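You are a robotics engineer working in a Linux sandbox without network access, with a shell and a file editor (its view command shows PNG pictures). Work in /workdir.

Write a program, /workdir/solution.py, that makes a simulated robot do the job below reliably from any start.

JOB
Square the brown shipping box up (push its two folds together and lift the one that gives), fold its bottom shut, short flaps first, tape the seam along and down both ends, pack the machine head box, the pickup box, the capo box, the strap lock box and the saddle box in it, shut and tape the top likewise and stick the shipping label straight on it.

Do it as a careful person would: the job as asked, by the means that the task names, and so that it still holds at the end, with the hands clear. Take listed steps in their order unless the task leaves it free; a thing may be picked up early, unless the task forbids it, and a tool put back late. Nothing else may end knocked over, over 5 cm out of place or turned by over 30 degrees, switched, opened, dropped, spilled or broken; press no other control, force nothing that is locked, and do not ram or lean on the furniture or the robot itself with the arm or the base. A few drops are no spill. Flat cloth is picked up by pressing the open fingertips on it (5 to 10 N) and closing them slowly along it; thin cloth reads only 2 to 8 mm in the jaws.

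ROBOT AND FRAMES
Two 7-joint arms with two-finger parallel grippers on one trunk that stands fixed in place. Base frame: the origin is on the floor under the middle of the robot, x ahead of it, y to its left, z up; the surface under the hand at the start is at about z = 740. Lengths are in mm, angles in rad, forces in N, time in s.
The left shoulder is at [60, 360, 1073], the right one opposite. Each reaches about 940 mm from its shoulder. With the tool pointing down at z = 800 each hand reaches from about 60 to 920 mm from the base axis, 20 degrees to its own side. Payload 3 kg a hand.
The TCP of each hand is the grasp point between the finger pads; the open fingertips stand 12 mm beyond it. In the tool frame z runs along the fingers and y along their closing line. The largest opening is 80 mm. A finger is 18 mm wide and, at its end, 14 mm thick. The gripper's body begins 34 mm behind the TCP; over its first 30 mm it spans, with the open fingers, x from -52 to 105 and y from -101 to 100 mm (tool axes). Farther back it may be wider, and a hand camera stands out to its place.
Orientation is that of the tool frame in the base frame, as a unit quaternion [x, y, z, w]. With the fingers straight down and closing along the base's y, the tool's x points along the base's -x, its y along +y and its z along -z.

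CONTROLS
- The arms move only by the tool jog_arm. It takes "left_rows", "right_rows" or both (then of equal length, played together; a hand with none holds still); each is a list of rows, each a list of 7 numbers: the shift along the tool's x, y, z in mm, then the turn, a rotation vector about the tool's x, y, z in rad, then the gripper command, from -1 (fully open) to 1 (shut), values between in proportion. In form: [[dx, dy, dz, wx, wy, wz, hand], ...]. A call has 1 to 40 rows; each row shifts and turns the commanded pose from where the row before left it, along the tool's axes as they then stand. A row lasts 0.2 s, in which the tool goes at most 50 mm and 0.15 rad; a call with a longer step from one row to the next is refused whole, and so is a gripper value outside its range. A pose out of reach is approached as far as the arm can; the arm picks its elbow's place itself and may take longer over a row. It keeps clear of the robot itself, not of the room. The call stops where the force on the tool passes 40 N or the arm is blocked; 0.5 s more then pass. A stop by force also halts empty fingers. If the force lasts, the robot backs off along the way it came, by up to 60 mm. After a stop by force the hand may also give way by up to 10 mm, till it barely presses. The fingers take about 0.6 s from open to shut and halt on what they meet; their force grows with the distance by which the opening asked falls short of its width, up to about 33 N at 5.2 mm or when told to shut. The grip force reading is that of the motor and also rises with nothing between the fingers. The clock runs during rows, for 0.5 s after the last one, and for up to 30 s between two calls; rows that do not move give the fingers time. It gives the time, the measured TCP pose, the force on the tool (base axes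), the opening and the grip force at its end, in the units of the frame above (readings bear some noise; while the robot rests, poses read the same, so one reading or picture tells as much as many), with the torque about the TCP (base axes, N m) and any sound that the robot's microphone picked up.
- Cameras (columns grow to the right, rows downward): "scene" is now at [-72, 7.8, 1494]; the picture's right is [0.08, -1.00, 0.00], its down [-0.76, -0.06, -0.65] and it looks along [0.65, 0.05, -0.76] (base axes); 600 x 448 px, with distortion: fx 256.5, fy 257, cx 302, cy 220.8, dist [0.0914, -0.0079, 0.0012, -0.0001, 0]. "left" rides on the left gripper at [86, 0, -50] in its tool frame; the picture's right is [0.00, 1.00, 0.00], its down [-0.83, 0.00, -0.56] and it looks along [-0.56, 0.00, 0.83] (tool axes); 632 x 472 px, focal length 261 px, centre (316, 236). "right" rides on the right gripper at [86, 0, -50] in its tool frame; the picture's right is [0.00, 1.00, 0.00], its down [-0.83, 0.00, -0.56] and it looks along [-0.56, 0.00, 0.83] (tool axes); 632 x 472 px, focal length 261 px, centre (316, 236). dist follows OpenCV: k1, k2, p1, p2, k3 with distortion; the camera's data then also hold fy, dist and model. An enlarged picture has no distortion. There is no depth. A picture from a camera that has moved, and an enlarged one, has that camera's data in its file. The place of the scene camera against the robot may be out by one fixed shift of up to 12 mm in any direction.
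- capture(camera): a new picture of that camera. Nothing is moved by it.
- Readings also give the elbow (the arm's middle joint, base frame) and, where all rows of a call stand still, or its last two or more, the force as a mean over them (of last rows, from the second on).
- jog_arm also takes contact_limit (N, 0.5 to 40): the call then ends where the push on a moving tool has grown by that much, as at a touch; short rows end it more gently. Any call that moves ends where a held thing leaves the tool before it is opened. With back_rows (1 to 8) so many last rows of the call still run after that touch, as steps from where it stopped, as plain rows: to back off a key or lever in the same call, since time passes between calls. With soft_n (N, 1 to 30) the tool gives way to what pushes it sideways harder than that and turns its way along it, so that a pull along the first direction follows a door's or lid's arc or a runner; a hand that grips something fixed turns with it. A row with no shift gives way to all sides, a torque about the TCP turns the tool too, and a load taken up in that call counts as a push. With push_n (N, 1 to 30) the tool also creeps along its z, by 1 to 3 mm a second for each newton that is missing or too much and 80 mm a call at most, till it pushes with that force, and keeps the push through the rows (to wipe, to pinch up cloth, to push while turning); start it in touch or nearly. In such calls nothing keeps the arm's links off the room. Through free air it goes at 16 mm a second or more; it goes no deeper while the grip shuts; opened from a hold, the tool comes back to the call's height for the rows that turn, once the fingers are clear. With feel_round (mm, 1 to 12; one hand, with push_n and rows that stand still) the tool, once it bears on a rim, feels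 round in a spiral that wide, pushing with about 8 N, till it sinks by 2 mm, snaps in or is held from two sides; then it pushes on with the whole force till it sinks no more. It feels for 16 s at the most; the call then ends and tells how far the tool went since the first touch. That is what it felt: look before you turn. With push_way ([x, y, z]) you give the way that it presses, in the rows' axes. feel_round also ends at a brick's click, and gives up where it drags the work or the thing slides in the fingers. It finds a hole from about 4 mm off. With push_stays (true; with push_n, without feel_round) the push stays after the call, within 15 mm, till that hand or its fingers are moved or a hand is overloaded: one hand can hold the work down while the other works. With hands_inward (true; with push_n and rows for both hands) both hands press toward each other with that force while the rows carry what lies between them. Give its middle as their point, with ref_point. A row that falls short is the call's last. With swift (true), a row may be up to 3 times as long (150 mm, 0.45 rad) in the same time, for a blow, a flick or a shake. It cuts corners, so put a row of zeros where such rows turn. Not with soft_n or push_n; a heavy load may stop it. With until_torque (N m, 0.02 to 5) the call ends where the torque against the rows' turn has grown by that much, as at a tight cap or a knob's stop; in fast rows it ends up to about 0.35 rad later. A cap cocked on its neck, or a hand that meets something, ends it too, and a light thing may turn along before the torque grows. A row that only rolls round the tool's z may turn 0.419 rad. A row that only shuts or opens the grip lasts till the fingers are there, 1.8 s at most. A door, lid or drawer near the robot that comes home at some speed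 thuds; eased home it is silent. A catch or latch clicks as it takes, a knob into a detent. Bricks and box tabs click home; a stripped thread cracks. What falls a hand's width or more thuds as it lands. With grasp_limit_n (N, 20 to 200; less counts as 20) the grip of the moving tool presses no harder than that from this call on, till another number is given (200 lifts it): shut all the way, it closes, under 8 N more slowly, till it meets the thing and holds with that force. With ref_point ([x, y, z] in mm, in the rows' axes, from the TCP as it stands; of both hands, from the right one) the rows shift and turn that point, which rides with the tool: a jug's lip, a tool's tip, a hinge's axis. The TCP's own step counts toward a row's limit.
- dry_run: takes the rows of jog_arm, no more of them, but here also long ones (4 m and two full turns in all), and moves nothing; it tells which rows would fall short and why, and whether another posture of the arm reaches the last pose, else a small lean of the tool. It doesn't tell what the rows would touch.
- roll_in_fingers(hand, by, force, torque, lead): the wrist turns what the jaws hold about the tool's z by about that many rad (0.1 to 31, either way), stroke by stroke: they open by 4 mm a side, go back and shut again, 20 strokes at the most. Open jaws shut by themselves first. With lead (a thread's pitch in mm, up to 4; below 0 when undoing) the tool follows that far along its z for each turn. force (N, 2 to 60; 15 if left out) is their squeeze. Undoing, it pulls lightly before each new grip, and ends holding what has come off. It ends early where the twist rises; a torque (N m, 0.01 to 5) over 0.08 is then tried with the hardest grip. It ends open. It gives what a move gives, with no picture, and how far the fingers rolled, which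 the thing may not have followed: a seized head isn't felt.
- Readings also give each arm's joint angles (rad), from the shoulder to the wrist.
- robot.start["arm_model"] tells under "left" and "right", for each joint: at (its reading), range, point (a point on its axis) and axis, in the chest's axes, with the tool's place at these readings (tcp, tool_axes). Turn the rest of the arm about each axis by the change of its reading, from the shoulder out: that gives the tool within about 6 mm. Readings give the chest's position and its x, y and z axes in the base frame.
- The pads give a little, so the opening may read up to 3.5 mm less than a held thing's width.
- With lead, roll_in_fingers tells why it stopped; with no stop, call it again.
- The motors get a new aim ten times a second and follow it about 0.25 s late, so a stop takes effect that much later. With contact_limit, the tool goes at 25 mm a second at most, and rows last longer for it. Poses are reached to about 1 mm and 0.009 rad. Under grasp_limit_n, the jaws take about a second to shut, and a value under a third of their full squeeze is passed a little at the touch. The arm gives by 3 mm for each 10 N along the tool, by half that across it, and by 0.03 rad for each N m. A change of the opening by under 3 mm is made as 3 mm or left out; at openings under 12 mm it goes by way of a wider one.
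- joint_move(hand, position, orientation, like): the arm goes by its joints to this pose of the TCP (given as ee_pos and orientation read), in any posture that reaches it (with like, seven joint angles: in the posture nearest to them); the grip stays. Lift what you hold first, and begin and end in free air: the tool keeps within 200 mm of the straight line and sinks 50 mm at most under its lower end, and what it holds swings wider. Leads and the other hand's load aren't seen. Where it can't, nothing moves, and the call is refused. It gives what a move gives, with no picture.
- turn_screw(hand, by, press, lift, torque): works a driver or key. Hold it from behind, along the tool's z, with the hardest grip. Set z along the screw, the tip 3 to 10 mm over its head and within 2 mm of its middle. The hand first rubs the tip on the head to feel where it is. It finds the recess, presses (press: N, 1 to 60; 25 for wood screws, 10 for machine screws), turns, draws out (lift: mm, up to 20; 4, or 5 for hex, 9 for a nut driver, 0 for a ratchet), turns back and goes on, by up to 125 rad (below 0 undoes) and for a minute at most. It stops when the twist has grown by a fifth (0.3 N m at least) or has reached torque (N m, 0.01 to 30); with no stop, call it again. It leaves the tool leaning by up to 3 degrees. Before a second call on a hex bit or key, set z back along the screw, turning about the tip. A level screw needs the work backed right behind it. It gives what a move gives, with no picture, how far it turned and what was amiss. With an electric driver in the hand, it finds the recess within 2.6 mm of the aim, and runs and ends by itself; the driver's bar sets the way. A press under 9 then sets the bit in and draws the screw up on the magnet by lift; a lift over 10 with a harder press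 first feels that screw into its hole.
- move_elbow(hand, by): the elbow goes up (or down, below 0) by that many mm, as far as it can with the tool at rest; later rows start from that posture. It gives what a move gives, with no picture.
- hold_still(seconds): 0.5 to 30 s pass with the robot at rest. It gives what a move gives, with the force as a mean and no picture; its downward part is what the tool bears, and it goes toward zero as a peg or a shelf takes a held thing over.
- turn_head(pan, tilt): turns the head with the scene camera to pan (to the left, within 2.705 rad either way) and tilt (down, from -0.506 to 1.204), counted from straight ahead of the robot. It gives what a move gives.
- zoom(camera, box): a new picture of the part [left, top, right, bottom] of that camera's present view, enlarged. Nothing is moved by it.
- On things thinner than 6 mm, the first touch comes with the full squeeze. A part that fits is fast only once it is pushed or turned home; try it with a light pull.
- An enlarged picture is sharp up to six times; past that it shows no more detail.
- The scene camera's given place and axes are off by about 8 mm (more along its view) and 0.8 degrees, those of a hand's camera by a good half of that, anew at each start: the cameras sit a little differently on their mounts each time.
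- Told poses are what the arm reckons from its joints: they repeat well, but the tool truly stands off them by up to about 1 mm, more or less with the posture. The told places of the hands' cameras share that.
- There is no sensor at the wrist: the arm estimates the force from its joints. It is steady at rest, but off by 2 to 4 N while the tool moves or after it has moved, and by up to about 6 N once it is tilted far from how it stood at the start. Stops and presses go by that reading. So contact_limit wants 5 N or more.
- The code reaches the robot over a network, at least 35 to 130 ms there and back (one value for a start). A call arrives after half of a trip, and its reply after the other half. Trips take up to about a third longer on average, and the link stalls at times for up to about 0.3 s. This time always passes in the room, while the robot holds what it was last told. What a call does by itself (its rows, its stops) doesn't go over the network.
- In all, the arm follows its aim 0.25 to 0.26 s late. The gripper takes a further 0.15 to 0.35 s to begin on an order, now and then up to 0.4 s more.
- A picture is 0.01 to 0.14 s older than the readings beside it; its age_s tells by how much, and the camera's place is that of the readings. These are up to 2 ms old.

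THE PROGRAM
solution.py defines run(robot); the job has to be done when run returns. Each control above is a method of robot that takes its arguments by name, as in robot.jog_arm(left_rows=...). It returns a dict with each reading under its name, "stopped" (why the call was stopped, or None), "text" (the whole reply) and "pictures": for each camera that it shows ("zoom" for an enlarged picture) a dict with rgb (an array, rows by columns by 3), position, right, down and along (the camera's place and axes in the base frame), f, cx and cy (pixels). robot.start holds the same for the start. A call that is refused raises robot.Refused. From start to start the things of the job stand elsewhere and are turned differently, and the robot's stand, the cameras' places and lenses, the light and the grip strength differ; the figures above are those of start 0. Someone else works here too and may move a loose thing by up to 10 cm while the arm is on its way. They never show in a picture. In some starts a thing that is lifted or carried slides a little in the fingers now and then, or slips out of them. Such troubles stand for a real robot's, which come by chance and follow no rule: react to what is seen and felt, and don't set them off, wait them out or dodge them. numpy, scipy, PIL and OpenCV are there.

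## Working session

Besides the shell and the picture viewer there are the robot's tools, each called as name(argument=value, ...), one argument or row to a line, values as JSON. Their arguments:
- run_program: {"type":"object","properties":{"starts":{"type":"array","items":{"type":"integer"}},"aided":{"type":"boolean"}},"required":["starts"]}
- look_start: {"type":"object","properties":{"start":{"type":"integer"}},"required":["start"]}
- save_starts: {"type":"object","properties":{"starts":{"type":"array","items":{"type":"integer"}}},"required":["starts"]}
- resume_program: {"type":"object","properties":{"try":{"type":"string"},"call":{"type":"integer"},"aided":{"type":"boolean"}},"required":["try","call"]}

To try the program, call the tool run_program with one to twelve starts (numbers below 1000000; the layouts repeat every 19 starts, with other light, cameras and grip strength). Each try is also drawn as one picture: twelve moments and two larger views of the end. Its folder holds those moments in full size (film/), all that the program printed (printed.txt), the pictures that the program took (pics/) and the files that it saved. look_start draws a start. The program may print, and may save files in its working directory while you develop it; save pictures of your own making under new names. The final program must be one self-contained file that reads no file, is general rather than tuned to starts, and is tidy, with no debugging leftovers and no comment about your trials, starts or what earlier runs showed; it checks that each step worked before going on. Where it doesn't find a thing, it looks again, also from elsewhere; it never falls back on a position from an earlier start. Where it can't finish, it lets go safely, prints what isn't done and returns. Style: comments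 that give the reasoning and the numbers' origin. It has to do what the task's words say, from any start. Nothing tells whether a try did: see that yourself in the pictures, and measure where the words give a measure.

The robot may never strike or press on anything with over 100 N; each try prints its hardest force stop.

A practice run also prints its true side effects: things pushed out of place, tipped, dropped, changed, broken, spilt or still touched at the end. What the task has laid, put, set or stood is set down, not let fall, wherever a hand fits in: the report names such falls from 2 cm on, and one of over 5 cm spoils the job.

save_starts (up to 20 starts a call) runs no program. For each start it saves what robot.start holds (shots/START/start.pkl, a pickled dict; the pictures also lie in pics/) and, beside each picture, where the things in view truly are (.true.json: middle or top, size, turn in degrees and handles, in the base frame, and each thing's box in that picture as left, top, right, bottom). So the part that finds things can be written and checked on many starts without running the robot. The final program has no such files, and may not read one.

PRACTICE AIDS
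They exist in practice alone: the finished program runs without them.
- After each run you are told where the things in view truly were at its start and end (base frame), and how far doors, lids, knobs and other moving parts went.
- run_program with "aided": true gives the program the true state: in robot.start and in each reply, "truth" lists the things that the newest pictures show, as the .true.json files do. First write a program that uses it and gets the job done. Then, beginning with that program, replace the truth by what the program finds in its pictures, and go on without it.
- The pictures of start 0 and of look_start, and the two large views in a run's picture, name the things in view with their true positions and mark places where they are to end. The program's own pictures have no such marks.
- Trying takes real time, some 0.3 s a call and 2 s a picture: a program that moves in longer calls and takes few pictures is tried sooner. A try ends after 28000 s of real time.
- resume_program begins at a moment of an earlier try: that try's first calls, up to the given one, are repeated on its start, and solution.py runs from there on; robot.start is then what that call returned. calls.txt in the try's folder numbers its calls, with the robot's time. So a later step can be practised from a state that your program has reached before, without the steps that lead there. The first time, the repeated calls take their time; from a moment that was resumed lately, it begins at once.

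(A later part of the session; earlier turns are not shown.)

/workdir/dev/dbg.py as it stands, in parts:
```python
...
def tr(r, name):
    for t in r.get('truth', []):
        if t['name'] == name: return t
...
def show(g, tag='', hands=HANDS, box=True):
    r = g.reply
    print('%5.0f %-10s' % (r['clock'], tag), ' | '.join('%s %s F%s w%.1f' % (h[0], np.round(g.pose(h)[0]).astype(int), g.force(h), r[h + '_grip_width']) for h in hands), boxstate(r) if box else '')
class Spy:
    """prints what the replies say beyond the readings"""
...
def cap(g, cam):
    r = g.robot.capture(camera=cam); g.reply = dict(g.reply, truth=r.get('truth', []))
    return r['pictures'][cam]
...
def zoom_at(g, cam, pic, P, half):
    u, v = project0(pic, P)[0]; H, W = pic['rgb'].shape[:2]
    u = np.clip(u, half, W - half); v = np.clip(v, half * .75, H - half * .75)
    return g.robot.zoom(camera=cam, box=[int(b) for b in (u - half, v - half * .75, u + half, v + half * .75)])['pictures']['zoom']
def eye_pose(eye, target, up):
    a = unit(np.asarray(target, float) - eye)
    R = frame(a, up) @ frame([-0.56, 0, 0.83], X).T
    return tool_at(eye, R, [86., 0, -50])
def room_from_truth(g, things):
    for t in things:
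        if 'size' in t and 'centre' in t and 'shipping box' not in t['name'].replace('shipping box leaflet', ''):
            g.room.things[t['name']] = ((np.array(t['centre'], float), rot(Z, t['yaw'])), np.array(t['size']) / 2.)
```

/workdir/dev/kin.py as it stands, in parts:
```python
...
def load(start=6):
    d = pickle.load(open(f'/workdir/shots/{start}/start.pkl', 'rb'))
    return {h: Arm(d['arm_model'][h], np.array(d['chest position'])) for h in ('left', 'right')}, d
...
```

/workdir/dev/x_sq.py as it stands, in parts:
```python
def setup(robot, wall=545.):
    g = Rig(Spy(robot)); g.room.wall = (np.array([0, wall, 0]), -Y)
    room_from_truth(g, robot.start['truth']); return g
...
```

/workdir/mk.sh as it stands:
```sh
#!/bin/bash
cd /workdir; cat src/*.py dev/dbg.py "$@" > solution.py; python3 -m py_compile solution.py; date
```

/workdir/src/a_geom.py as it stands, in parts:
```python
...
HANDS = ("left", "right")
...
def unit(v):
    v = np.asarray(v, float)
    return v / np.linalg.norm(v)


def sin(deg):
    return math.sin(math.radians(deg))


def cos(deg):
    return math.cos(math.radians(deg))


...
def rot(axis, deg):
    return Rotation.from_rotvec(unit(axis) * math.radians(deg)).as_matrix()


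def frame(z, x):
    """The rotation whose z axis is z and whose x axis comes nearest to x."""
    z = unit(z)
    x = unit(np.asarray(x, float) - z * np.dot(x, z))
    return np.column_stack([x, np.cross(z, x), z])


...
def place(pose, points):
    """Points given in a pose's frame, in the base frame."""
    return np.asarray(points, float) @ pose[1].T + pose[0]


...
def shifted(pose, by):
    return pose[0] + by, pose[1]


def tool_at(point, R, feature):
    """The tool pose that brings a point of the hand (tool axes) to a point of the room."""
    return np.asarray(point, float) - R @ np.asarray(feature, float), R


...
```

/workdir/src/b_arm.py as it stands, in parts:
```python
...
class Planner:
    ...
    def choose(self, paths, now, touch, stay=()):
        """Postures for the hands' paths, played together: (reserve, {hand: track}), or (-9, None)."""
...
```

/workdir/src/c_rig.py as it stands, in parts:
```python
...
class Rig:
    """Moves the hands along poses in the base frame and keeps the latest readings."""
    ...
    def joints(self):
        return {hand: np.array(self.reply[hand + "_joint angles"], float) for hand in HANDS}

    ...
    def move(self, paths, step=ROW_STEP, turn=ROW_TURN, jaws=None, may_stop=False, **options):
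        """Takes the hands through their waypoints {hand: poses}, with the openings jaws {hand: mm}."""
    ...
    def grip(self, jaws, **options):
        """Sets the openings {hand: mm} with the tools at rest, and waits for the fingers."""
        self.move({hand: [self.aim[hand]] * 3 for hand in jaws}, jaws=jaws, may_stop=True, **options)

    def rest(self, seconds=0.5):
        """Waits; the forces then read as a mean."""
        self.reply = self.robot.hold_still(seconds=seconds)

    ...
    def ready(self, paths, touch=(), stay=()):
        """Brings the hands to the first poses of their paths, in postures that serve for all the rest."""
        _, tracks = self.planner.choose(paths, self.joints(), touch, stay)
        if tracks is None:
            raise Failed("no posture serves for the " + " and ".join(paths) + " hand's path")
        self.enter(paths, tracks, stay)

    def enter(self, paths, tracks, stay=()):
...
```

```bash
cd /workdir && cat dev/dbg.py dev/x_sq.py dev/e4.py dev/e5.py dev/mont.py
```

```text
# ---- development helpers
import json, time
np.set_printoptions(precision=1, suppress=True, linewidth=170)
def tr(r, name):
    for t in r.get('truth', []):
        if t['name'] == name: return t
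def boxstate(r):
    out = []
    for t in r.get('truth', []):
        n = t['name']
        if n == 'brown shipping box': out.append('BOX %s y%s t%s' % (t['centre'], t['yaw'], t['tilt']))
        elif n.startswith('brown shipping box ') and 'now' in t and 'back wall' not in n and abs(t['now']) > 2.5: out.append(''.join(w[0] for w in n.split()[3:]) + ':%g' % t['now'])
    return ' '.join(sorted(out))
def show(g, tag='', hands=HANDS, box=True):
    r = g.reply
    print('%5.0f %-10s' % (r['clock'], tag), ' | '.join('%s %s F%s w%.1f' % (h[0], np.round(g.pose(h)[0]).astype(int), g.force(h), r[h + '_grip_width']) for h in hands), boxstate(r) if box else '')
class Spy:
    """prints what the replies say beyond the readings"""
    def __init__(s, robot): s.robot = robot; s.start = robot.start; s.Refused = robot.Refused; s.n = 0
    def __getattr__(s, name):
        f = getattr(s.robot, name)
        def call(**kw):
            try: r = f(**kw)
            except s.Refused as e:
                print('   REFUSED', name, str(e)[:300]); raise
            s.n += 1; s.last = r
            if 'clock' in r:
                extra = [l for l in r['text'].split('\n') if not (l.split(':')[0] in r and l.startswith(('left', 'right', 'clock', 'chest', 'head', 'stops so far')))]
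                if extra: print('   NOTE #%d' % s.n, name, extra)
                if name == 'joint_move':
                    d = np.abs(np.array(r[kw['hand'] + '_joint angles']) - kw['like']).max()
                    if d > 0.08: print('   posture off by %.2f' % d)
            return r
        return call
def cap(g, cam):
    r = g.robot.capture(camera=cam); g.reply = dict(g.reply, truth=r.get('truth', []))
    return r['pictures'][cam]
def project0(pic, P):
    d = np.atleast_2d(np.asarray(P, float)) - pic['position']
    z = d @ pic['along']; x = d @ pic['right'] / z; y = d @ pic['down'] / z
    k = 1 + (x*x + y*y) * pic['dist'][0] if pic.get('dist') is not None else 1
    return np.column_stack([pic['cx'] + pic['f'] * x * k, pic['cy'] + pic.get('fy', pic['f']) * y * k])
def zoom_at(g, cam, pic, P, half):
    u, v = project0(pic, P)[0]; H, W = pic['rgb'].shape[:2]
    u = np.clip(u, half, W - half); v = np.clip(v, half * .75, H - half * .75)
    return g.robot.zoom(camera=cam, box=[int(b) for b in (u - half, v - half * .75, u + half, v + half * .75)])['pictures']['zoom']
def eye_pose(eye, target, up):
    a = unit(np.asarray(target, float) - eye)
    R = frame(a, up) @ frame([-0.56, 0, 0.83], X).T
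    return tool_at(eye, R, [86., 0, -50])
def room_from_truth(g, things):
    for t in things:
        if 'size' in t and 'centre' in t and 'shipping box' not in t['name'].replace('shipping box leaflet', ''):
            g.room.things[t['name']] = ((np.array(t['centre'], float), rot(Z, t['yaw'])), np.array(t['size']) / 2.)
def setup(robot, wall=545.):
    g = Rig(Spy(robot)); g.room.wall = (np.array([0, wall, 0]), -Y)
    room_from_truth(g, robot.start['truth']); return g
def square_paths(A, u):
    """A: left fold hinge; u: from left to right"""
    e = lambda a: cos(a) * u + sin(a) * Z
    RL = frame(-e(96), -u)
    EL = A - 3.6*Z + 3.4 * Z
    def left(d): return tool_at(EL + d * u, RL, [-9, 0, 12])
    def right(th, d):
        mu = float(np.interp(th, [40, 90], [10, 40])); nr = e(mu)
        RR = frame(-e(90 + mu), nr)
        # the left wall is kept off by the block of the left hand
        keep = 0
        for bx, bz in ((-52, -45), (-52, -82), (-45, -105), (-45, -160)):
            b = place(left(0), [bx, 0, bz]) - A
            keep = max(keep, b @ u - min(b @ Z, 172 * sin(th)) * cos(th) / sin(th) + 3.6 / sin(th)) if th > 30 and (bz > -50 or th > 90) else keep
        keep = max(keep, 3.6 * sin(th - 6) - 0.5)
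        C = A + (keep + 230) * u + 172 * e(th)
        return tool_at(C + 3.6 * max(sin(mu), cos(th - 90 - mu)) * nr - d * u, RR, [-9, 0, 5])
    return left, right
def square(g, A, u, top=98):
    left, right = square_paths(A, u)
    press = [(2, -6), (2, -2), (2, 0), (2, 2), (2, 4), (3, 4), (4, 4), (5, 4), (6, 4), (6, 6), (6, 8), (6, 9), (6, 9)]
    press += [(t, np.interp(t, [6, 20, 45], [9, 3, 1.5])) for t in list(range(8, 20, 2)) + list(range(20, top + 1, 3))]
    back = [(t, np.interp(t, [35, 45, top], [-8, 0, 1])) for t in range(top - 5, 34, -5)]
    L = [shifted(left(-6), 90 * Z), shifted(left(-6), 8 * Z)] + [left(d) for t, d in press] + [left(0) for _ in back]
    R = [shifted(right(2, -6), 90 * Z), shifted(right(2, -6), 8 * Z)] + [right(t, d) for t, d in press + back]
    L += [shifted(L[-1], 120 * Z)]; R += [shifted(R[-1], 60 * Z + 20 * u)]
    g.ready({'left': L, 'right': R})
    n = 2 + len(press)
    g.move({'left': L[:n], 'right': R[:n]}, jaws={'left': 40, 'right': 10}); show(g, 'squared')
    g.move({'left': L[n:], 'right': R[n:]}); show(g, 'released')
def run(robot):
    g = setup(robot); cap(g, 'scene')
    square(g, np.array([535, 286, 743.6]), -Y)
    cap(g, 'scene'); f = tr(g.reply, 'brown shipping box back bottom flap'); th = tr(g.reply, 'brown shipping box left wall')['now']
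    H = np.array(f['pivot'], float); print(H, th)
    g.room.things['carton'] = ((np.array([535, H[1] + 60, 805]), np.eye(3)), np.array([137, 180, 68]))
    grasp = (H - 70 * X, frame(X, -Y))
    # stand up: the hinge ends at H2, the far wall's top
    H2 = np.array([590, -30, 740 + 86 + 101 + 0.5])
    end = (H2 + 70 * Z, rot(Y, 90) @ grasp[1])
    path = [shifted(grasp, -45 * X), grasp, shifted(grasp, 25 * Z)]
    for a in (15, 30, 45, 60, 75, 90):
        h = max(187 * sin(a) + 135 * cos(a), 160) + 18
        Hh = H + (H2 - H) * a / 90; Hh[2] = 740 + h
        path.append((Hh + rot(Y, a) @ (-70 * X), rot(Y, a) @ grasp[1]))
    path.append(end)
    g.ready({'right': path}, touch=['carton'])
    g.move({'right': path[1:2]}, jaws={'right': 40}); g.grip({'right': 0}); show(g, 'gripped')
    g.move({'right': path[2:-1]}, step=20, turn=0.08); show(g, 'turned')
    g.move({'right': path[-1:]}, step=5); cap(g, 'scene'); show(g, 'stood')
    for t in g.reply['truth']:
        if 'brown' in t['name'] and 'pivot' in t and 'top' not in t['name']: print(t['name'], t['pivot'], t['axis'])
    g.room.things['carton'] = ((np.array([510, 10, 877]), np.eye(3)), np.array([90, 180, 137]))
    # left short flap, when square: hinge along x at
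    Hs = H2 + np.array([-1.8 - 86, 115, -3.6])
    def push(a, r, lam, out=0):
        d = cos(a) * Z - sin(a) * Y; n = cos(a) * Y + sin(a) * Z
        R = frame(-sin(lam) * Y - cos(lam) * Z, Z)
        edge = 9 if R[:, 0] @ n < 0 else -9
        return tool_at(Hs + r * d + (3.6 + out) * n, R, [edge, 0, 12])
    pre = [push(0, 45, 70, 120), push(0, 45, 70, 0)]
    fold = {a: push(a, min(45, 32 / max(sin(a), .01)), 70) for a in range(0, 106, 5)}
    g.ready({'left': pre + list(fold.values())}, touch=['carton'])
    g.move({'left': pre[1:]}, step=10, jaws={'left': 60}); show(g, 'at flap')
    a0 = 0
    for a1 in (20, 45, 70, 90, 105):
        g.move({'left': [fold[a] for a in range(a0, a1 + 1, 5)]}); g.rest(); show(g, 'fold %d' % a1)
        if a1 in (45, 90): cap(g, 'scene')
        if a1 in (45, 90, 105):
            g.move({'left': [fold[a] for a in range(a1, 14, -5)]}); g.rest(); show(g, 'back'); a0 = 15
        else: a0 = a1
    g.move({'left': pre[:1]}); g.rest(5); cap(g, 'scene'); cap(g, 'left'); show(g, 'away')
def run(robot):
    g = setup(robot); cap(g, 'scene')
    u = -Y; e = lambda a: cos(a) * u + sin(a) * Z
    left, right = square_paths(np.array([535, 286, 743.6]), u)
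    press = [(2, -6), (2, -2), (2, 0), (2, 2), (2, 4), (3, 4), (4, 4), (5, 4), (6, 4), (6, 6), (6, 8), (6, 9), (6, 9)]
    press += [(t, np.interp(t, [6, 20, 45], [9, 3, 1.5])) for t in list(range(8, 20, 2)) + list(range(20, 93, 3))]
    L = [shifted(left(-6), 90 * Z), shifted(left(-6), 8 * Z)] + [left(d) for t, d in press]
    R = [shifted(right(2, -6), 90 * Z), shifted(right(2, -6), 8 * Z)] + [right(t, d) for t, d in press]
    g.ready({'left': L, 'right': R})
    g.move({'left': L, 'right': R}, jaws={'left': 40, 'right': 10}); show(g, 'squared')
    g.move({'right': [shifted(R[-1], -3 * Z)]}); show(g, 'pressed')
    g.move({'left': [shifted(L[-1], 10 * Y), shifted(L[-1], 40 * Y + 60 * Z), shifted(L[-1], 130 * Y + 250 * Z)]}); show(g, 'left off')
    def arc(th, d):
        B = np.array([535, tr(g.reply, 'brown shipping box')['centre'][1] - 115, 743.6])
        nr = e(40); return tool_at(B + (172 - d) * e(th) + 3.6 * nr, frame(-e(130), nr), [-9, 0, 5 if th < 125 else np.interp(th, [125, 150], [5, 11])])
    t = 92
    for top in (120, 140, 155):
        g.move({'right': [arc(a, 2) for a in steps(t, top, 4)]}); show(g, 'over %d' % top, ['right'])
        t = top - 85
        g.move({'right': [arc(a, 0) for a in steps(top, t, 4)]}); show(g, 'back', ['right'])
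        g.rest(5); show(g, 'later', ['right'])
        t = max(t, tr(g.reply, 'brown shipping box left wall')['now'] - 5)
        if top < 155 and t < 85:
            # bring it upright again against the left hand
            b = tr(g.reply, 'brown shipping box')['centre'][1] + 115
            left, right = square_paths(np.array([535, b + 45, 743.6]), u)
            g.move({'left': [shifted(left(-30), 200 * Z), shifted(left(-30), 5 * Z), left(0)]})
            g.move({'right': [arc(a, 1) for a in steps(t, 92, 4)]}); g.move({'right': [arc(92, 3)]}); show(g, 'upright')
            g.move({'left': [shifted(left(0), 10 * Y), shifted(left(0), 40 * Y + 60 * Z), shifted(left(0), 130 * Y + 250 * Z)]}); t = 92
    g.move({'right': [shifted(g.aim['right'], 60 * Z)]}); g.rest(20); show(g, 'end'); cap(g, 'scene')
import sys
from PIL import Image, ImageDraw
# usage: mont.py out cols scale [-r] files...
out, cols, sc = sys.argv[1], int(sys.argv[2]), float(sys.argv[3]); fs = sys.argv[4:]
r = '-r' in fs; fs = [f for f in fs if f != '-r']
ims = [Image.open(f).convert('RGB') for f in fs]
w = int(max(i.width for i in ims) * sc); h = int(max(i.height for i in ims) * sc)
W = Image.new('RGB', (w * cols, h * ((len(ims) + cols - 1) // cols)))
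for k, (f, i) in enumerate(zip(fs, ims)):
    if r: i = i.rotate(180)
    i = i.resize((int(i.width * sc), int(i.height * sc)), Image.LANCZOS)
    ImageDraw.Draw(i).text((3, 3), f.split('/')[-1], fill=(255, 255, 0))
    W.paste(i, ((k % cols) * w, (k // cols) * h))
W.save(out)
```

View /workdir/start0/pics/000_scene.png

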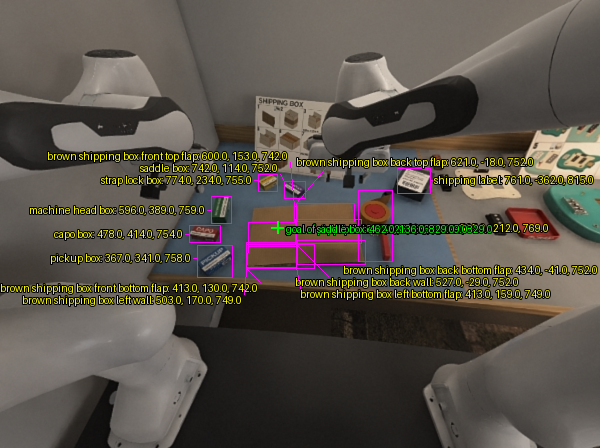

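```bash
cd /workdir && ls shots/6 shots/6/pics runs/010_start6 runs/010_start6/* && python3 -c "
import json
t=json.load(open('shots/6/pics/'+[f for f in __import__('os').listdir('shots/6/pics') if 'scene' in f and 'true' in f][0]))
print(type(t))
for x in (t if isinstance(t,list) else t.get('things',t)): print(x)
"
```

```text
runs/010_start6/calls.txt
runs/010_start6/film.png
runs/010_start6/printed.txt
runs/010_start6/solution.py

runs/010_start6:
calls.txt
film
film.png
pics
printed.txt
solution.py

runs/010_start6/film:
00_0s.png
01_0s.png
02_0s.png
03_0s.png
04_6s.png
05_6s.png
06_16s.png
07_16s.png
08_22s.png
09_22s.png
10_24s.png
11_24s.png

runs/010_start6/pics:
000_left.json
000_left.png
000_right.json
000_right.png
000_scene.json
000_scene.png
001_scene.json
001_scene.png

shots/6:
pics
start.pkl

shots/6/pics:
000_left.json
000_left.png
000_left.true.json
000_right.json
000_right.png
000_right.true.json
000_scene.json
000_scene.png
000_scene.true.json
<class 'dict'>
{'name': 'brown shipping box', 'centre': [535.0, 171.0, 742.0], 'size': [230.0, 101.0, 4.0], 'yaw': -90.0, 'tilt': 0, 'foot_top_z': [740.0, 743.0]}
{'name': 'machine head box', 'centre': [726.0, 376.0, 759.0], 'size': [110.0, 50.0, 38.0], 'yaw': -90.0, 'tilt': 0, 'foot_top_z': [740.0, 778.0], 'box': [233, 193, 258, 206]}
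{'name': 'brown shipping box inside', 'top': [490.0, 171.0, 829.0], 'size': [218.0, 160.0], 'yaw': -90.0}
{'name': 'pickup box', 'centre': [411.0, 440.0, 758.0], 'size': [96.0, 48.0, 36.0], 'yaw': -83.0, 'tilt': 0, 'foot_top_z': [740.0, 776.0], 'box': [194, 241, 224, 257]}
{'name': 'capo box', 'centre': [594.0, 447.0, 754.0], 'size': [90.0, 40.0, 28.0], 'yaw': -87.0, 'tilt': 0, 'foot_top_z': [740.0, 768.0], 'box': [212, 212, 235, 223]}
{'name': 'strap lock box', 'centre': [798.0, 248.0, 755.0], 'size': [70.0, 42.0, 30.0], 'yaw': -62.0, 'tilt': 0, 'foot_top_z': [740.0, 770.0], 'box': [266, 186, 282, 198]}
{'name': 'saddle box', 'centre': [821.0, 36.0, 752.0], 'size': [80.0, 44.0, 25.0], 'yaw': -68.0, 'tilt': 0, 'foot_top_z': [740.0, 765.0], 'box': [306, 186, 322, 197]}
{'name': 'shipping label', 'centre': [680.0, -380.0, 815.0], 'size': [92.0, 114.0, 0.0], 'yaw': -90.0, 'tilt': 0, 'foot_top_z': [814.0, 816.0], 'box': [393, 197, 421, 215]}
{'name': 'brown shipping box back wall', 'centre': [535.0, -1.0, 752.0], 'moves': 'turns', 'axis': [-1.0, 0.0, 0.0], 'pivot': [535.0, -116.0, 750.0], 'now': 178.0, 'shut_open': [90.0, 0.0], 'box': [291, 224, 346, 245]}
{'name': 'red tape gun', 'centre': [548.0, -216.0, 769.0], 'size': [307.0, 125.0, 58.0], 'yaw': 2.0, 'tilt': 0, 'foot_top_z': [740.0, 798.0], 'handles': [[456.0, -237.0, 769.0]], 'box': [352, 204, 383, 265]}
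{'name': 'brown shipping box back bottom flap', 'centre': [441.0, -1.0, 752.0], 'handles': [[405.0, -38.0, 752.0]], 'moves': 'turns', 'axis': [0.0, -1.0, 0.0], 'pivot': [484.0, -1.0, 752.0], 'now': 0.0, 'shut_open': [90.0, 0.0], 'box': [289, 241, 346, 263]}
{'name': 'brown shipping box back top flap', 'centre': [629.0, -1.0, 752.0], 'handles': [[665.0, -1.0, 752.0]], 'moves': 'turns', 'axis': [0.0, 1.0, 0.0], 'pivot': [586.0, -1.0, 752.0], 'now': 0.0, 'shut_open': [90.0, 0.0], 'box': [294, 210, 344, 227]}
{'name': 'brown shipping box left bottom flap', 'centre': [445.0, 200.0, 749.0], 'handles': [[409.0, 172.0, 750.0]], 'moves': 'turns', 'axis': [0.0, -1.0, 0.03], 'pivot': [488.0, 200.0, 749.0], 'now': 0.0, 'shut_open': [90.0, 0.0], 'box': [247, 238, 291, 258]}
{'name': 'brown shipping box front bottom flap', 'centre': [441.0, 171.0, 742.0], 'handles': [[405.0, 208.0, 742.0]], 'moves': 'turns', 'axis': [0.0, 1.0, 0.0], 'pivot': [484.0, 171.0, 742.0], 'now': 0.0, 'shut_open': [90.0, 0.0], 'box': [247, 243, 302, 261]}
{'name': 'brown shipping box left wall', 'centre': [535.0, 200.0, 749.0], 'moves': 'turns', 'axis': [-1.0, 0.0, 0.0], 'pivot': [535.0, 114.0, 750.0], 'now': 2.0, 'shut_open': [90.0, 0.0], 'box': [252, 222, 294, 241]}
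{'name': 'brown shipping box front top flap', 'centre': [629.0, 171.0, 742.0], 'handles': [[665.0, 171.0, 742.0]], 'moves': 'turns', 'axis': [0.0, -1.0, 0.0], 'pivot': [586.0, 171.0, 742.0], 'now': 0.0, 'shut_open': [90.0, 0.0]}
```

```bash
cd /workdir && ls pics runs/00[2-9]*/ runs/*/pics | head -120; cat dev/ortho.py; sed -n 1,60p dev/base.py
```

```text
pics:

runs/002_start0/:
calls.txt
film.png
pics
printed.txt
solution.py

runs/002_start0/pics:
008_zoom.png
011_right.png
012_zoom.png
016_zoom.png

runs/003_start0/:
calls.txt
film.png
printed.txt
solution.py

runs/004_start3/:
calls.txt
film.png
printed.txt
solution.py

runs/005_start6/:
calls.txt
film.png
printed.txt
solution.py

runs/006_start6/:
calls.txt
film.png
printed.txt
solution.py

runs/007_start6/:
calls.txt
film
film.png
joints.jsonl
pics
printed.txt
solution.py

runs/007_start6/pics:
000_left.json
000_left.png
000_right.json
000_right.png
000_scene.json
000_scene.png
003_scene.json
003_scene.png
012_scene.json
012_scene.png
018_scene.json
018_scene.png

runs/008_start6/:
calls.txt
film
film.png
pics
printed.txt
solution.py

runs/008_start6/pics:
000_left.json
000_left.png
000_right.json
000_right.png
000_scene.json
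000_scene.png
001_scene.json
001_scene.png
010_scene.json
010_scene.png

runs/009_start6/:
calls.txt
film
film.png
pics
printed.txt
solution.py

runs/009_start6/pics:
000_left.json
000_left.png
000_right.json
000_right.png
000_scene.json
000_scene.png
001_scene.json
001_scene.png

runs/010_start6/pics:
000_left.json
000_left.png
000_right.json
000_right.png
000_scene.json
000_scene.png
001_scene.json
001_scene.png
import sys, pickle; sys.path.insert(0,'/workdir/dev')
from base import *
def ortho(pic, x0, x1, y0, y1, res, z=740.):
    xs = np.arange(x1, x0, -res); ys = np.arange(y1, y0, -res)
    X, Y = np.meshgrid(xs, ys, indexing='ij')
    P = np.stack([X.ravel(), Y.ravel(), np.full(X.size, z)], 1)
    uv = project(pic, P).astype(np.float32)
    uv[(P - pic['position']) @ pic['along'] < 10] = -10
    uv = uv.reshape(*X.shape, 2)
    return cv2.remap(pic['rgb'], uv[..., 0] - .5, uv[..., 1] - .5, cv2.INTER_LINEAR)
if __name__ == '__main__':
    ims = []
    for s in range(19):
        d = pickle.load(open(f'/workdir/shots/{s}/start.pkl', 'rb'))
        im = ortho(d['pictures']['scene'], 150, 1150, -600, 800, 4).copy()
        for x in range(200, 1150, 200): cv2.line(im, (0, (1150-x)//4), (350, (1150-x)//4), (255,255,0), 1)
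        for y in range(-400, 800, 200): cv2.line(im, ((800-y)//4, 0), ((800-y)//4, 250), (255,255,0) if y else (255,0,0), 1)
        cv2.putText(im, str(s), (3, 20), 0, .7, (255,255,255), 2); ims.append(im)
        print(s, d['left_ee_pos'], d['right_ee_pos'], d['head pan, tilt'], d['pictures']['scene']['position'], d['pictures']['scene']['f'], d['pictures']['left']['f'], d['pictures']['right']['f'], d['pictures']['left']['rgb'].shape)
    ims.append(ims[0]*0)
    Image.fromarray(np.vstack([np.hstack(ims[i*5:i*5+5]) for i in range(4)])).save('/tmp/a.png')
import math, json
import numpy as np
import cv2
from scipy.spatial.transform import Rotation as Rot
from PIL import Image
np.set_printoptions(precision=1, suppress=True, linewidth=160)
Z = np.array([0., 0., 1.])
def unit(v):
    v = np.asarray(v, float); return v / np.linalg.norm(v)
def rot(axis, deg):
    return Rot.from_rotvec(unit(axis) * math.radians(deg)).as_matrix()
def frame(z, x):
    z = unit(z); x = np.asarray(x, float); x = unit(x - z * (x @ z))
    return np.column_stack([x, np.cross(z, x), z])
DOWN = frame([0, 0, -1], [-1, 0, 0])
def grip_cmd(w):
    return float(np.clip(1 - w / 40., -1, 1))
class Rig:
    def __init__(s, robot):
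        s.robot = robot; s.r = robot.start
        s.cmd = {h: s.pose(h) for h in ('left', 'right')}
        s.grip = {h: (80. if s.r[h + '_grip_width'] > 78 else (0. if s.r[h+'_finger_force'] > 8 or s.r[h + '_grip_width'] < 1 else s.r[h + '_grip_width'])) for h in ('left', 'right')}
    def pose(s, h):
        return np.array(s.r[h + '_ee_pos'], float), Rot.from_quat(s.r[h + '_orientation']).as_matrix()
    def force(s, h):
        return np.array(s.r[h + '_contact_force'], float)
    def rows(s, paths, step=45., turn=0.14):
        """paths: {hand: [(p,R[,w]),...]} equal length"""
        out = {h: [] for h in paths}; cur = {h: s.cmd[h] for h in paths}; g = dict(s.grip)
        for k in range(len(next(iter(paths.values())))):
            n = 1; seg = {}
            for h in paths:
                wp = paths[h][k]; p0, R0 = cur[h]
                p = p0 if wp[0] is None else np.asarray(wp[0], float); R = R0 if wp[1] is None else wp[1]
                if len(wp) > 2 and wp[2] is not None: g[h] = wp[2]
                rv = Rot.from_matrix(R0.T @ R).as_rotvec()
                n = max(n, math.ceil(np.linalg.norm(p - p0) / step - 1e-6), math.ceil(np.linalg.norm(rv) / turn - 1e-6))
                seg[h] = (p, R, rv)
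            for h in paths:
                p0, R0 = cur[h]; p, R, rv = seg[h]
                for i in range(n):
                    Ri = R0 @ Rot.from_rotvec(rv * i / n).as_matrix()
                    out[h].append([*map(float, Ri.T @ (p - p0) / n), *map(float, rv / n), grip_cmd(g[h])])
                cur[h] = (p, R)
        s.cmd.update(cur)
        return out, g
    def go(s, left=None, right=None, step=45., turn=0.14, tag='', quiet=False, **kw):
        paths = {h: ([p] if isinstance(p, tuple) else p) for h, p in (('left', left), ('right', right)) if p is not None}
        rows, g = s.rows(paths, step, turn); s.grip = g
        n = len(next(iter(rows.values())))
        for i in range(0, n, 40):
            q0 = {h: s.r[h + '_joint angles'] for h in rows}
            s.r = s.robot.jog_arm(**{h + '_rows': r[i:i + 40] for h, r in rows.items()}, **kw)
            if not s.r['stopped']:
                with open('joints.jsonl', 'a') as f:
                    for h in rows: f.write(json.dumps([h, q0[h], rows[h][i:i + 40], s.r[h + '_joint angles'], s.r[h + '_elbow']]) + '\n')
            extra = [l for l in s.r['text'].split('\n') if l.split(':')[0] not in s.r or not l.startswith(('left', 'right', 'clock', 'chest', 'head'))]
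            extra = [l for l in extra if not l.startswith('stops so far')]
            if extra and not s.r['stopped']: print('   NOTE', extra)
            if s.r['stopped']: break
```

```bash
cd /workdir && python3 dev/mont.py /tmp/a.png 2 1 runs/002_start0/pics/*.png && python3 -c "
from PIL import Image; print(Image.open('/tmp/a.png').size)"
```

```text
(1264, 944)
```

View /tmp/a.png

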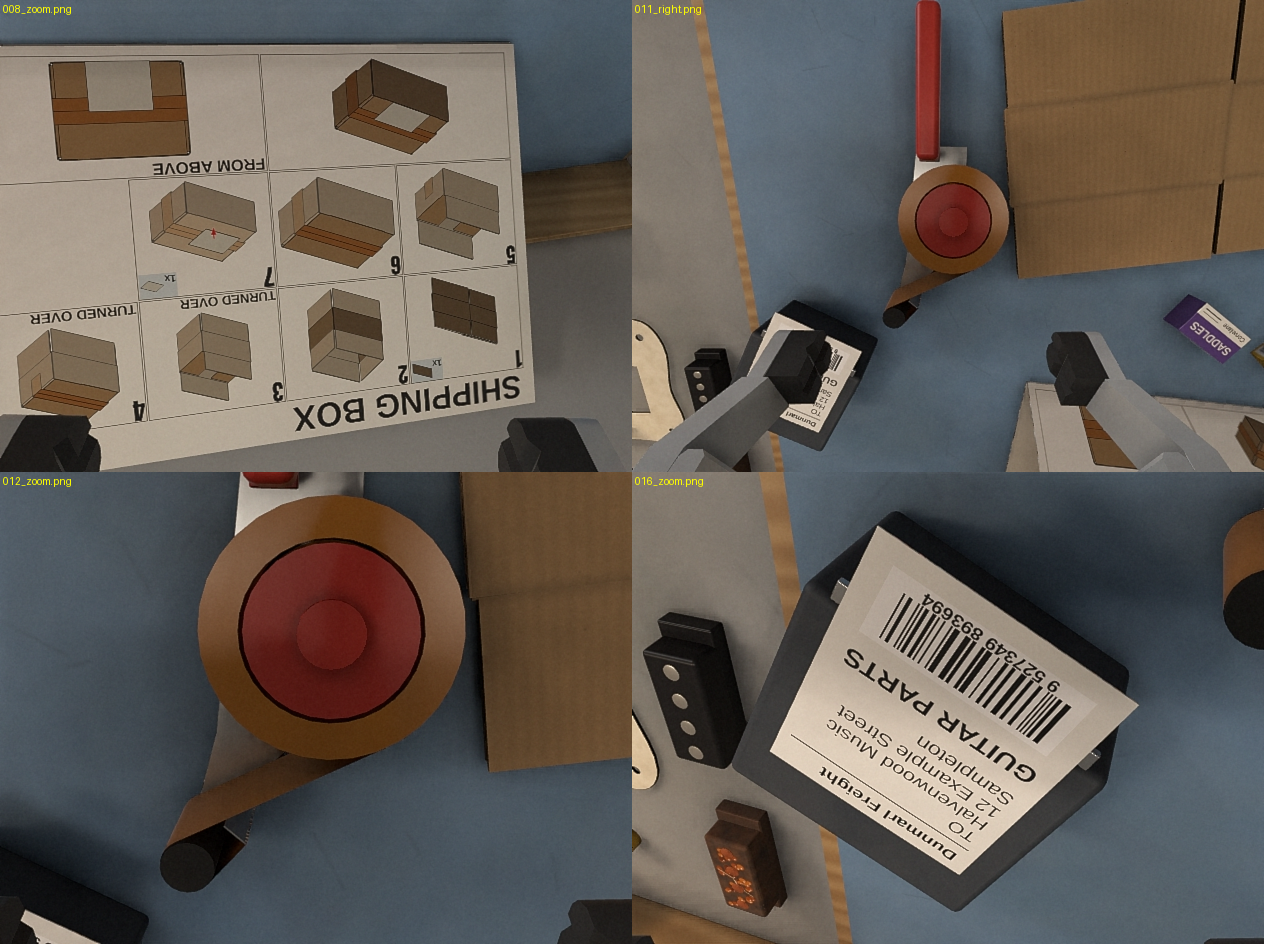

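```bash
cd /workdir && cat > dev/e6.py <<'EOF'
def look(g, hand, eye, target, ups=(X, -X, Y, -Y), half=None):
    best = None
    for up in ups:
        a = unit(np.asarray(target, float) - eye)
        if abs(a @ up) > 0.95: continue
        pose = eye_pose(np.asarray(eye, float), target, up)
        spare, tracks = g.planner.choose({hand: [pose]}, g.joints(), None)
        if tracks is not None:
            w = spare - 0.2 * np.abs(tracks[hand][0] - g.joints()[hand]).sum()
            if best is None or w > best[0]: best = (w, pose, tracks)
    if best is None: print('no view', eye); return
    g.enter({hand: [best[1]]}, best[2]); pic = cap(g, hand)
    if half: return zoom_at(g, hand, pic, target, half)
    return pic
def run(robot):
    g = setup(robot)
    N = np.array([690, -268, 769.])
    look(g, 'right', (640, -240, 1010), (640, -240, 769), half=120)
    look(g, 'right', (690, -268, 960), N, half=60)
    look(g, 'right', (480, -237, 1000), (480, -237, 769), half=150)
    look(g, 'right', (700, -80, 880), N, ups=(Z,), half=60)
    L = np.array([680, -380, 815.])
    look(g, 'right', (680, -380, 1010), L, half=130)
    look(g, 'right', (440, -380, 900), L - [30, 0, 20], ups=(Z,), half=100)
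    look(g, 'right', (600, -600, 900), L - [30, 0, 20], ups=(Z,), half=100)
    H = np.array([456, -237, 769.]); ax = rot(Z, 2) @ X
    grasp = (H + 45 * ax - 4 * Z, frame(-Z, -ax))
    path = [shifted(grasp, 80 * Z), grasp, shifted(grasp, 150 * Z)]
    g.ready({'right': path}, touch=['red tape gun'])
    g.move({'right': path[1:2]}, jaws={'right': 50}); g.rest(); show(g, 'at', ['right'], False); print(g.reply['right_torque'])
    g.grip({'right': 0}); g.rest(); show(g, 'gripped', ['right'], False); print(g.reply['right_torque'], g.reply['right_finger_force']); cap(g, 'right')
    g.move({'right': path[2:]}, step=15); g.rest(); show(g, 'lifted', ['right'], False); print(g.reply['right_torque']); cap(g, 'right'); cap(g, 'scene')
    print(tr(g.reply, 'red tape gun')); g.rest(5); cap(g, 'scene'); print(tr(g.reply, 'red tape gun'))
EOF
./mk.sh dev/x_sq.py dev/e6.py
```

```text
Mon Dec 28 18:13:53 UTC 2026
```

run_program(
  starts=[6],
  aided=true,
)

```text
start 6: the program ran to its end; ended at 27 s after 24 calls; force stops 0; side effects: post gun is still touched; picture: runs/011_start6/film.png
truly, at the start (base frame, mm): brown shipping box middle [535.0, 171.0, 742.0], turned -90.0 degrees; machine head box middle [726.0, 376.0, 759.0], turned -90.0 degrees; brown shipping box inside top [490.0, 171.0, 829.0], turned -90.0 degrees; pickup box middle [411.0, 440.0, 758.0], turned -83.0 degrees; capo box middle [594.0, 447.0, 754.0], turned -87.0 degrees; strap lock box middle [798.0, 248.0, 755.0], turned -62.0 degrees; saddle box middle [821.0, 36.0, 752.0], turned -68.0 degrees; shipping label middle [680.0, -380.0, 815.0], turned -90.0 degrees; brown shipping box back wall middle [535.0, -1.0, 752.0], turned to 178.0 degrees (shut 90.0, open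 0.0); red tape gun middle [548.0, -216.0, 769.0], turned 2.0 degrees; brown shipping box back bottom flap middle [441.0, -1.0, 752.0], turned to 0.0 degrees (shut 90.0, open 0.0); brown shipping box back top flap middle [629.0, -1.0, 752.0], turned to 0.0 degrees (shut 90.0, open 0.0); brown shipping box left bottom flap middle [445.0, 200.0, 749.0], turned to 0.0 degrees (shut 90.0, open 0.0); brown shipping box front bottom flap middle [441.0, 171.0, 742.0], turned to 0.0 degrees (shut 90.0, open 0.0); brown shipping box left wall middle [535.0, 200.0, 749.0], turned to 2.0 degrees (shut 90.0, open 0.0); brown shipping box front top flap middle [629.0, 171.0, 742.0], turned to 0.0 degrees (shut 90.0, open 0.0)
truly, at the end (base frame, mm): brown shipping box middle [535.0, 171.0, 742.0], turned -90.0 degrees; machine head box middle [726.0, 376.0, 759.0], turned -90.0 degrees; brown shipping box inside top [490.0, 171.0, 829.0], turned -90.0 degrees; pickup box middle [411.0, 440.0, 758.0], turned -83.0 degrees; capo box middle [594.0, 447.0, 754.0], turned -87.0 degrees; strap lock box middle [798.0, 248.0, 755.0], turned -62.0 degrees; saddle box middle [821.0, 36.0, 752.0], turned -68.0 degrees; shipping label middle [680.0, -380.0, 815.0], turned -90.0 degrees; red tape gun middle [548.0, -217.0, 919.0], turned 2.0 degrees; brown shipping box right wall middle [535.0, -30.0, 745.0], turned to 2.0 degrees (shut 90.0, open 0.0); brown shipping box right bottom flap middle [445.0, -30.0, 745.0], turned to -0.0 degrees (shut 90.0, open 0.0); brown shipping box back wall middle [535.0, -1.0, 752.0], turned to 178.0 degrees (shut 90.0, open 0.0); label feeder middle [706.0, -380.0, 777.0], turned -90.0 degrees; brown shipping box back bottom flap middle [441.0, -1.0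, 752.0], turned to 0.0 degrees (shut 90.0, open 0.0); brown shipping box right top flap middle [625.0, -30.0, 745.0], turned to -0.0 degrees (shut 90.0, open 0.0); brown shipping box back top flap middle [629.0, -1.0, 752.0], turned to 0.0 degrees (shut 90.0, open 0.0)
truly, parts that move: brown shipping box back wall turns from 90 (shut) to 0 (open) degrees: 178 at the start, 178 to 178 on the way, 178 at the end; brown shipping box back bottom flap turns from 90 (shut) to 0 (open) degrees: 0 at the start, 0 to 0 on the way, 0 at the end; brown shipping box back top flap turns from 90 (shut) to 0 (open) degrees: 0 at the start, 0 to 0 on the way, 0 at the end; brown shipping box left bottom flap turns from 90 (shut) to 0 (open) degrees: 0 at the start, 0 to 0 on the way, 0 at the end; brown shipping box front bottom flap turns from 90 (shut) to 0 (open) degrees: 0 at the start, 0 to 0 on the way, 0 at the end; brown shipping box left wall turns from 90 (shut) to 0 (open) degrees: 2 at the start, 2 to 2 on the way, 2 at the end; brown shipping box front top flap turns from 90 (shut) to 0 (open) degrees: 0 at the start, 0 to 0 on the way, 0 at the end; brown shipping box right top flap turns from 90 (shut) to 0 (open) degrees: -0 at the start, -0 to -0 on the way, -0 at the end
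no view (700, -80, 880)
no view (440, -380, 900)
no view (600, -600, 900)
   14 at         r [ 501 -235  765] F[ 1.1 -0.5  0.1] w50.2 
[0.05, 0.13, 0.1]
   17 gripped    r [ 500 -235  765] F[ 0.6 -0.7  1.5] w22.1 
[-0.09, 0.29, 0.09] 27.5
   21 lifted     r [ 500 -236  915] F[ 0.5 -0.5 -3.9] w22.1 
[-0.09, 0.36, -0.03]
{'name': 'red tape gun', 'centre': [548.0, -217.0, 919.0], 'size': [307.0, 125.0, 58.0], 'yaw': 2.0, 'tilt': 0, 'foot_top_z': [890.0, 949.0], 'handles': [[455.0, -238.0, 919.0]]}
{'name': 'red tape gun', 'centre': [548.0, -217.0, 919.0], 'size': [307.0, 125.0, 58.0], 'yaw': 2.0, 'tilt': 0, 'foot_top_z': [890.0, 949.0], 'handles': [[455.0, -238.0, 919.0]]}
```

```bash
cd /workdir && ls runs/011_start6/pics; python3 dev/mont.py /tmp/a.png 3 0.9 $(ls runs/011_start6/pics/*zoom.png) $(ls runs/011_start6/pics/*right.png | tail -2)
```

```text
000_left.json
000_left.png
000_right.json
000_right.png
000_scene.json
000_scene.png
002_right.json
002_right.png
003_zoom.json
003_zoom.png
005_right.json
005_right.png
006_zoom.json
006_zoom.png
009_right.json
009_right.png
010_zoom.json
010_zoom.png
012_right.json
012_right.png
013_zoom.json
013_zoom.png
021_right.json
021_right.png
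024_right.json
024_right.png
025_scene.json
025_scene.png
028_scene.json
028_scene.png
```

View /tmp/a.png

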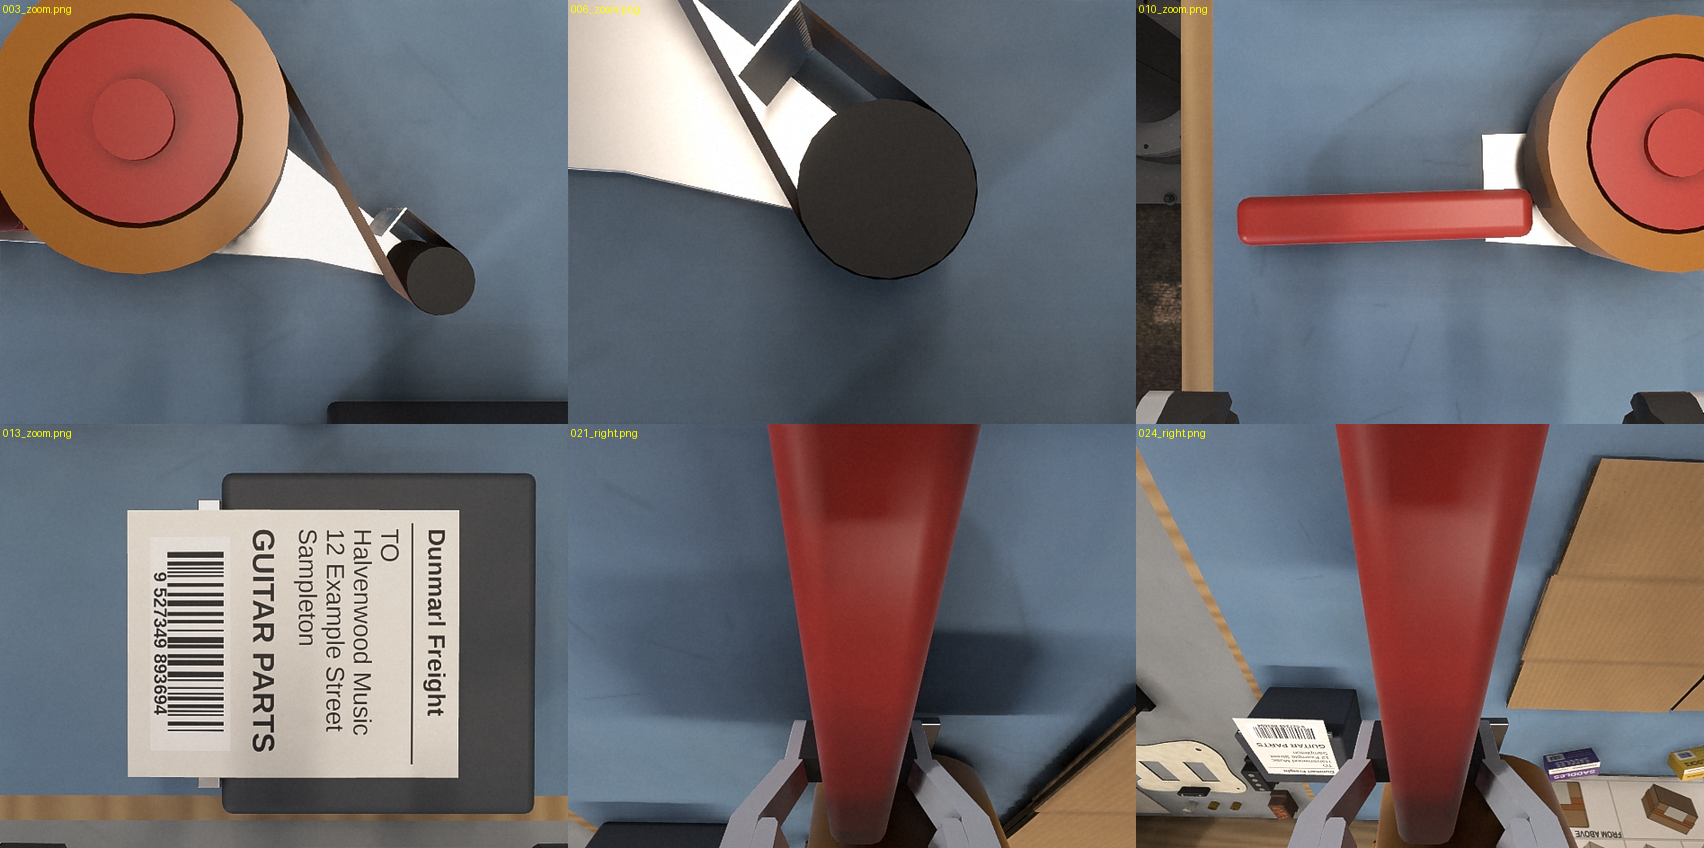

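```bash
cd /workdir && cat runs/011_start6/pics/006_zoom.json; cat > dev/pics.py <<'EOF'
import json, numpy as np, cv2
from PIL import Image
def load(path):
    d = json.load(open(path.replace('.png', '.json')))
    p = {k: (np.array(v, float) if isinstance(v, list) else v) for k, v in d.items()}
    p['rgb'] = np.array(Image.open(path).convert('RGB')); return p
EOF
```

```text
{"position": [690.9, -268.3, 960.2], "right": [1.0, -0.0001, -0.0019], "down": [-0.0001, -1.0, 0.006], "along": [-0.0019, -0.006, -1.0], "f": 1368.1, "cx": 321.2, "cy": 251.7, "age_s": 0.122}
```

```bash
cd /workdir && cat > /tmp/m.py <<'EOF'
import sys; sys.path.insert(0,'/workdir/dev')
from pics import *
def hit(p,u,v,z):
    d = p['along'] + p['right']*(u-p['cx'])/p['f'] + p['down']*(v-p['cy'])/p['f']
    return p['position'] + d*(z-p['position'][2])/d[2]
np.set_printoptions(precision=1,suppress=True)
D='/workdir/runs/011_start6/pics/'
p=load(D+'003_zoom.png'); s=0.9
for n,(u,v),z in [('roll c',(134,120),794),('roll r',(289,120),794),('roll b',(134,274),794),('roller c',(441,281),794),('roller r',(475,281),794),('blade',(406,209),794),('holder',(388,208),794),('holder',(375,222),794)]:
    print(n,hit(p,u/s,v/s,z))
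p=load(D+'006_zoom.png')
for n,(u,v),z in [('roller c',(888-568,189),794),('roller r',(977-568,189),794),('blade top',(800-568,2),794),('blade bot',(812-568,45),746),('holder',(740-568,76),794)]:
    print(n,hit(p,u/s,v/s,z))
p=load(D+'010_zoom.png')
for n,(u,v),z in [('h back',(1238-1136,222),784),('h front',(1532-1136,212),784),('side',(1400-1136,193),784),('side',(1400-1136,240),784),('roll c',(1682-1136,143),796)]:
    print(n,hit(p,u/s,v/s,z))
p=load(D+'013_zoom.png')
for n,(u,v),z in [('lab',(128,510-424),815),('lab',(459,777-424),815),('feeder',(222,474-424),814),('feeder',(536,812-424),814),('bar',(199,500-424),814),('bar',(219,787-424),814)]:
    print(n,hit(p,u/s,v/s,z))
EOF
python3 /tmp/m.py
```

```text
roll c [ 586.6 -207.   794. ]
roll r [ 641.  -207.1  794. ]
roll b [ 586.4 -261.1  794. ]
roller c [ 694.3 -263.8  794. ]
roller r [ 706.2 -263.8  794. ]
blade [ 682.  -238.5  794. ]
holder [ 675.7 -238.1  794. ]
holder [ 671.1 -243.   794. ]
roller c [ 694.8 -264.2  794. ]
roller r [ 706.8 -264.2  794. ]
blade top [ 682.9 -239.   794. ]
blade bot [ 682.7 -238.   746. ]
holder [ 674.8 -249.   794. ]
h back [ 400.  -241.1  784. ]
h front [ 529.1 -236.5  784. ]
side [ 471.1 -228.2  784. ]
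side [ 471.1 -248.9  784. ]
roll c [ 588.5 -207.8  796. ]
lab [ 625.8 -336.1  815. ]
lab [ 739.6 -428.3  815. ]
feeder [ 658.1 -323.5  814. ]
feeder [ 766.6 -440.8  814. ]
bar [ 650.1 -332.5  814. ]
bar [ 656.8 -431.9  814. ]
```

```bash
cd /workdir && tail -5 runs/011_start6/calls.txt; cat >> dev/dbg.py <<'EOF'
import pickle, os
def resumed(robot, start=6, wall=545.):
    s0 = pickle.load(open('/workdir/shots/%d/start.pkl' % start, 'rb'))
    sp = Spy(robot); sp.start = dict(robot.start)
    for k in ('arm_model', 'chest position'): sp.start.setdefault(k, s0[k])
    g = Rig(sp); g.room.wall = (np.array([0, wall, 0]), -Y)
    for h in HANDS:
        if robot.start[h + '_finger_force'] > 8: g.jaws[h] = 0
    room_from_truth(g, json.load(open('/workdir/shots/%d/pics/000_scene.true.json' % start))['things'])
    return g
def look(g, hand, eye, target, ups=(X, -X, Y, -Y), half=None):
    best = None
    for up in ups:
        a = unit(np.asarray(target, float) - eye)
        if abs(a @ up) > 0.95: continue
        pose = eye_pose(np.asarray(eye, float), target, up)
        spare, tracks = g.planner.choose({hand: [pose]}, g.joints(), None)
        if tracks is not None:
            w = spare - 0.2 * np.abs(tracks[hand][0] - g.joints()[hand]).sum()
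            if best is None or w > best[0]: best = (w, pose, tracks)
    if best is None: print('no view', eye); return
    g.enter({hand: [best[1]]}, best[2]); pic = cap(g, hand)
    if half: return zoom_at(g, hand, pic, target, half)
    return pic
EOF
python3 -c "
import json; print(json.load(open('/workdir/shots/6/pics/000_scene.true.json')).keys())"
cat > dev/e7.py <<'EOF'
def run(robot):
    print([k for k in robot.start])
    g = resumed(robot); del g.room.things['red tape gun']
    ROLLER = np.array([-188.5, -33, -4])
    g.planner.arms['right'].load = [(-188, -33, -4, 30), (-83, 26, -4, 60), (-140, -10, -4, 35), (50, 0, -4, 20), (95, 0, -4, 20)]
    t, n = -X, -Z
    def gun(x, h, nu):
        gx = cos(nu) * n + sin(nu) * t; gy = -cos(nu) * t + sin(nu) * n
        return tool_at([x, -20, 754 + 12 + h], np.column_stack([-gx, gy, np.cross(-gx, gy)]), ROLLER)
    path = [gun(640, 60, 0), gun(640, 0, 0), gun(520, 0, 0), gun(520, 0, 35), gun(500, 50, 70)]
    RL = frame(-Z * cos(40) - Y * sin(40), Y)
    lp = [(np.array([560, 140, 850.]), RL), tool_at([560, 140, 751], RL, [9, 0, 12])]
    g.ready({'right': path}); show(g, 'ready', box=False); g.ready({'left': lp}); g.move({'left': lp}, jaws={'left': 60})
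    g.move({'left': [shifted(lp[1], -3 * Z)]}); g.rest(); show(g, 'hold', box=False)
    def st(tag, pic=False):
        g.rest(); show(g, tag, ['right'], False); print('     T', np.round(np.array(g.reply['right_torque']) * 100), 'roller', place(g.pose('right'), ROLLER))
        if pic:
            p = cap(g, 'left'); zoom_at(g, 'left', p, place(g.pose('right'), ROLLER), 110)
            print('    ', [(x['name'], x.get('centre')) for x in g.reply['truth'] if 'tape' in x['name'] or 'back wall' in x['name']])
    st('above', True)
    for h in (10, 3, 0, -3, -6): g.move({'right': [gun(640, h, 0)]}, step=10); st('h %d' % h, h == -6)
    for x in (625, 600, 560, 520): g.move({'right': [gun(x, -6, 0)]}, step=10); st('x %d' % x, x in (600, 520))
    for nu in (15, 30, 38): g.move({'right': [gun(520, -4, nu)]}, step=10); st('nu %d' % nu, nu == 38)
    for x, h, nu in ((520, 15, 45), (520, 30, 55), (510, 45, 65), (490, 60, 75), (450, 100, 75)):
        g.move({'right': [gun(x, h, nu)]}, step=10); st('%d %d %d' % (x, h, nu), True)
    p = cap(g, 'scene'); zoom_at(g, 'scene', p, [560, -20, 760], 60)
EOF
./mk.sh dev/e7.py
```

```text
20 20.8 s hold_still
21 20.8 s capture
22 20.9 s capture
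23 26.5 s hold_still
24 26.5 s capture
dict_keys(['time_s', 'things'])
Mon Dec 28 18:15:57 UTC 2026
```

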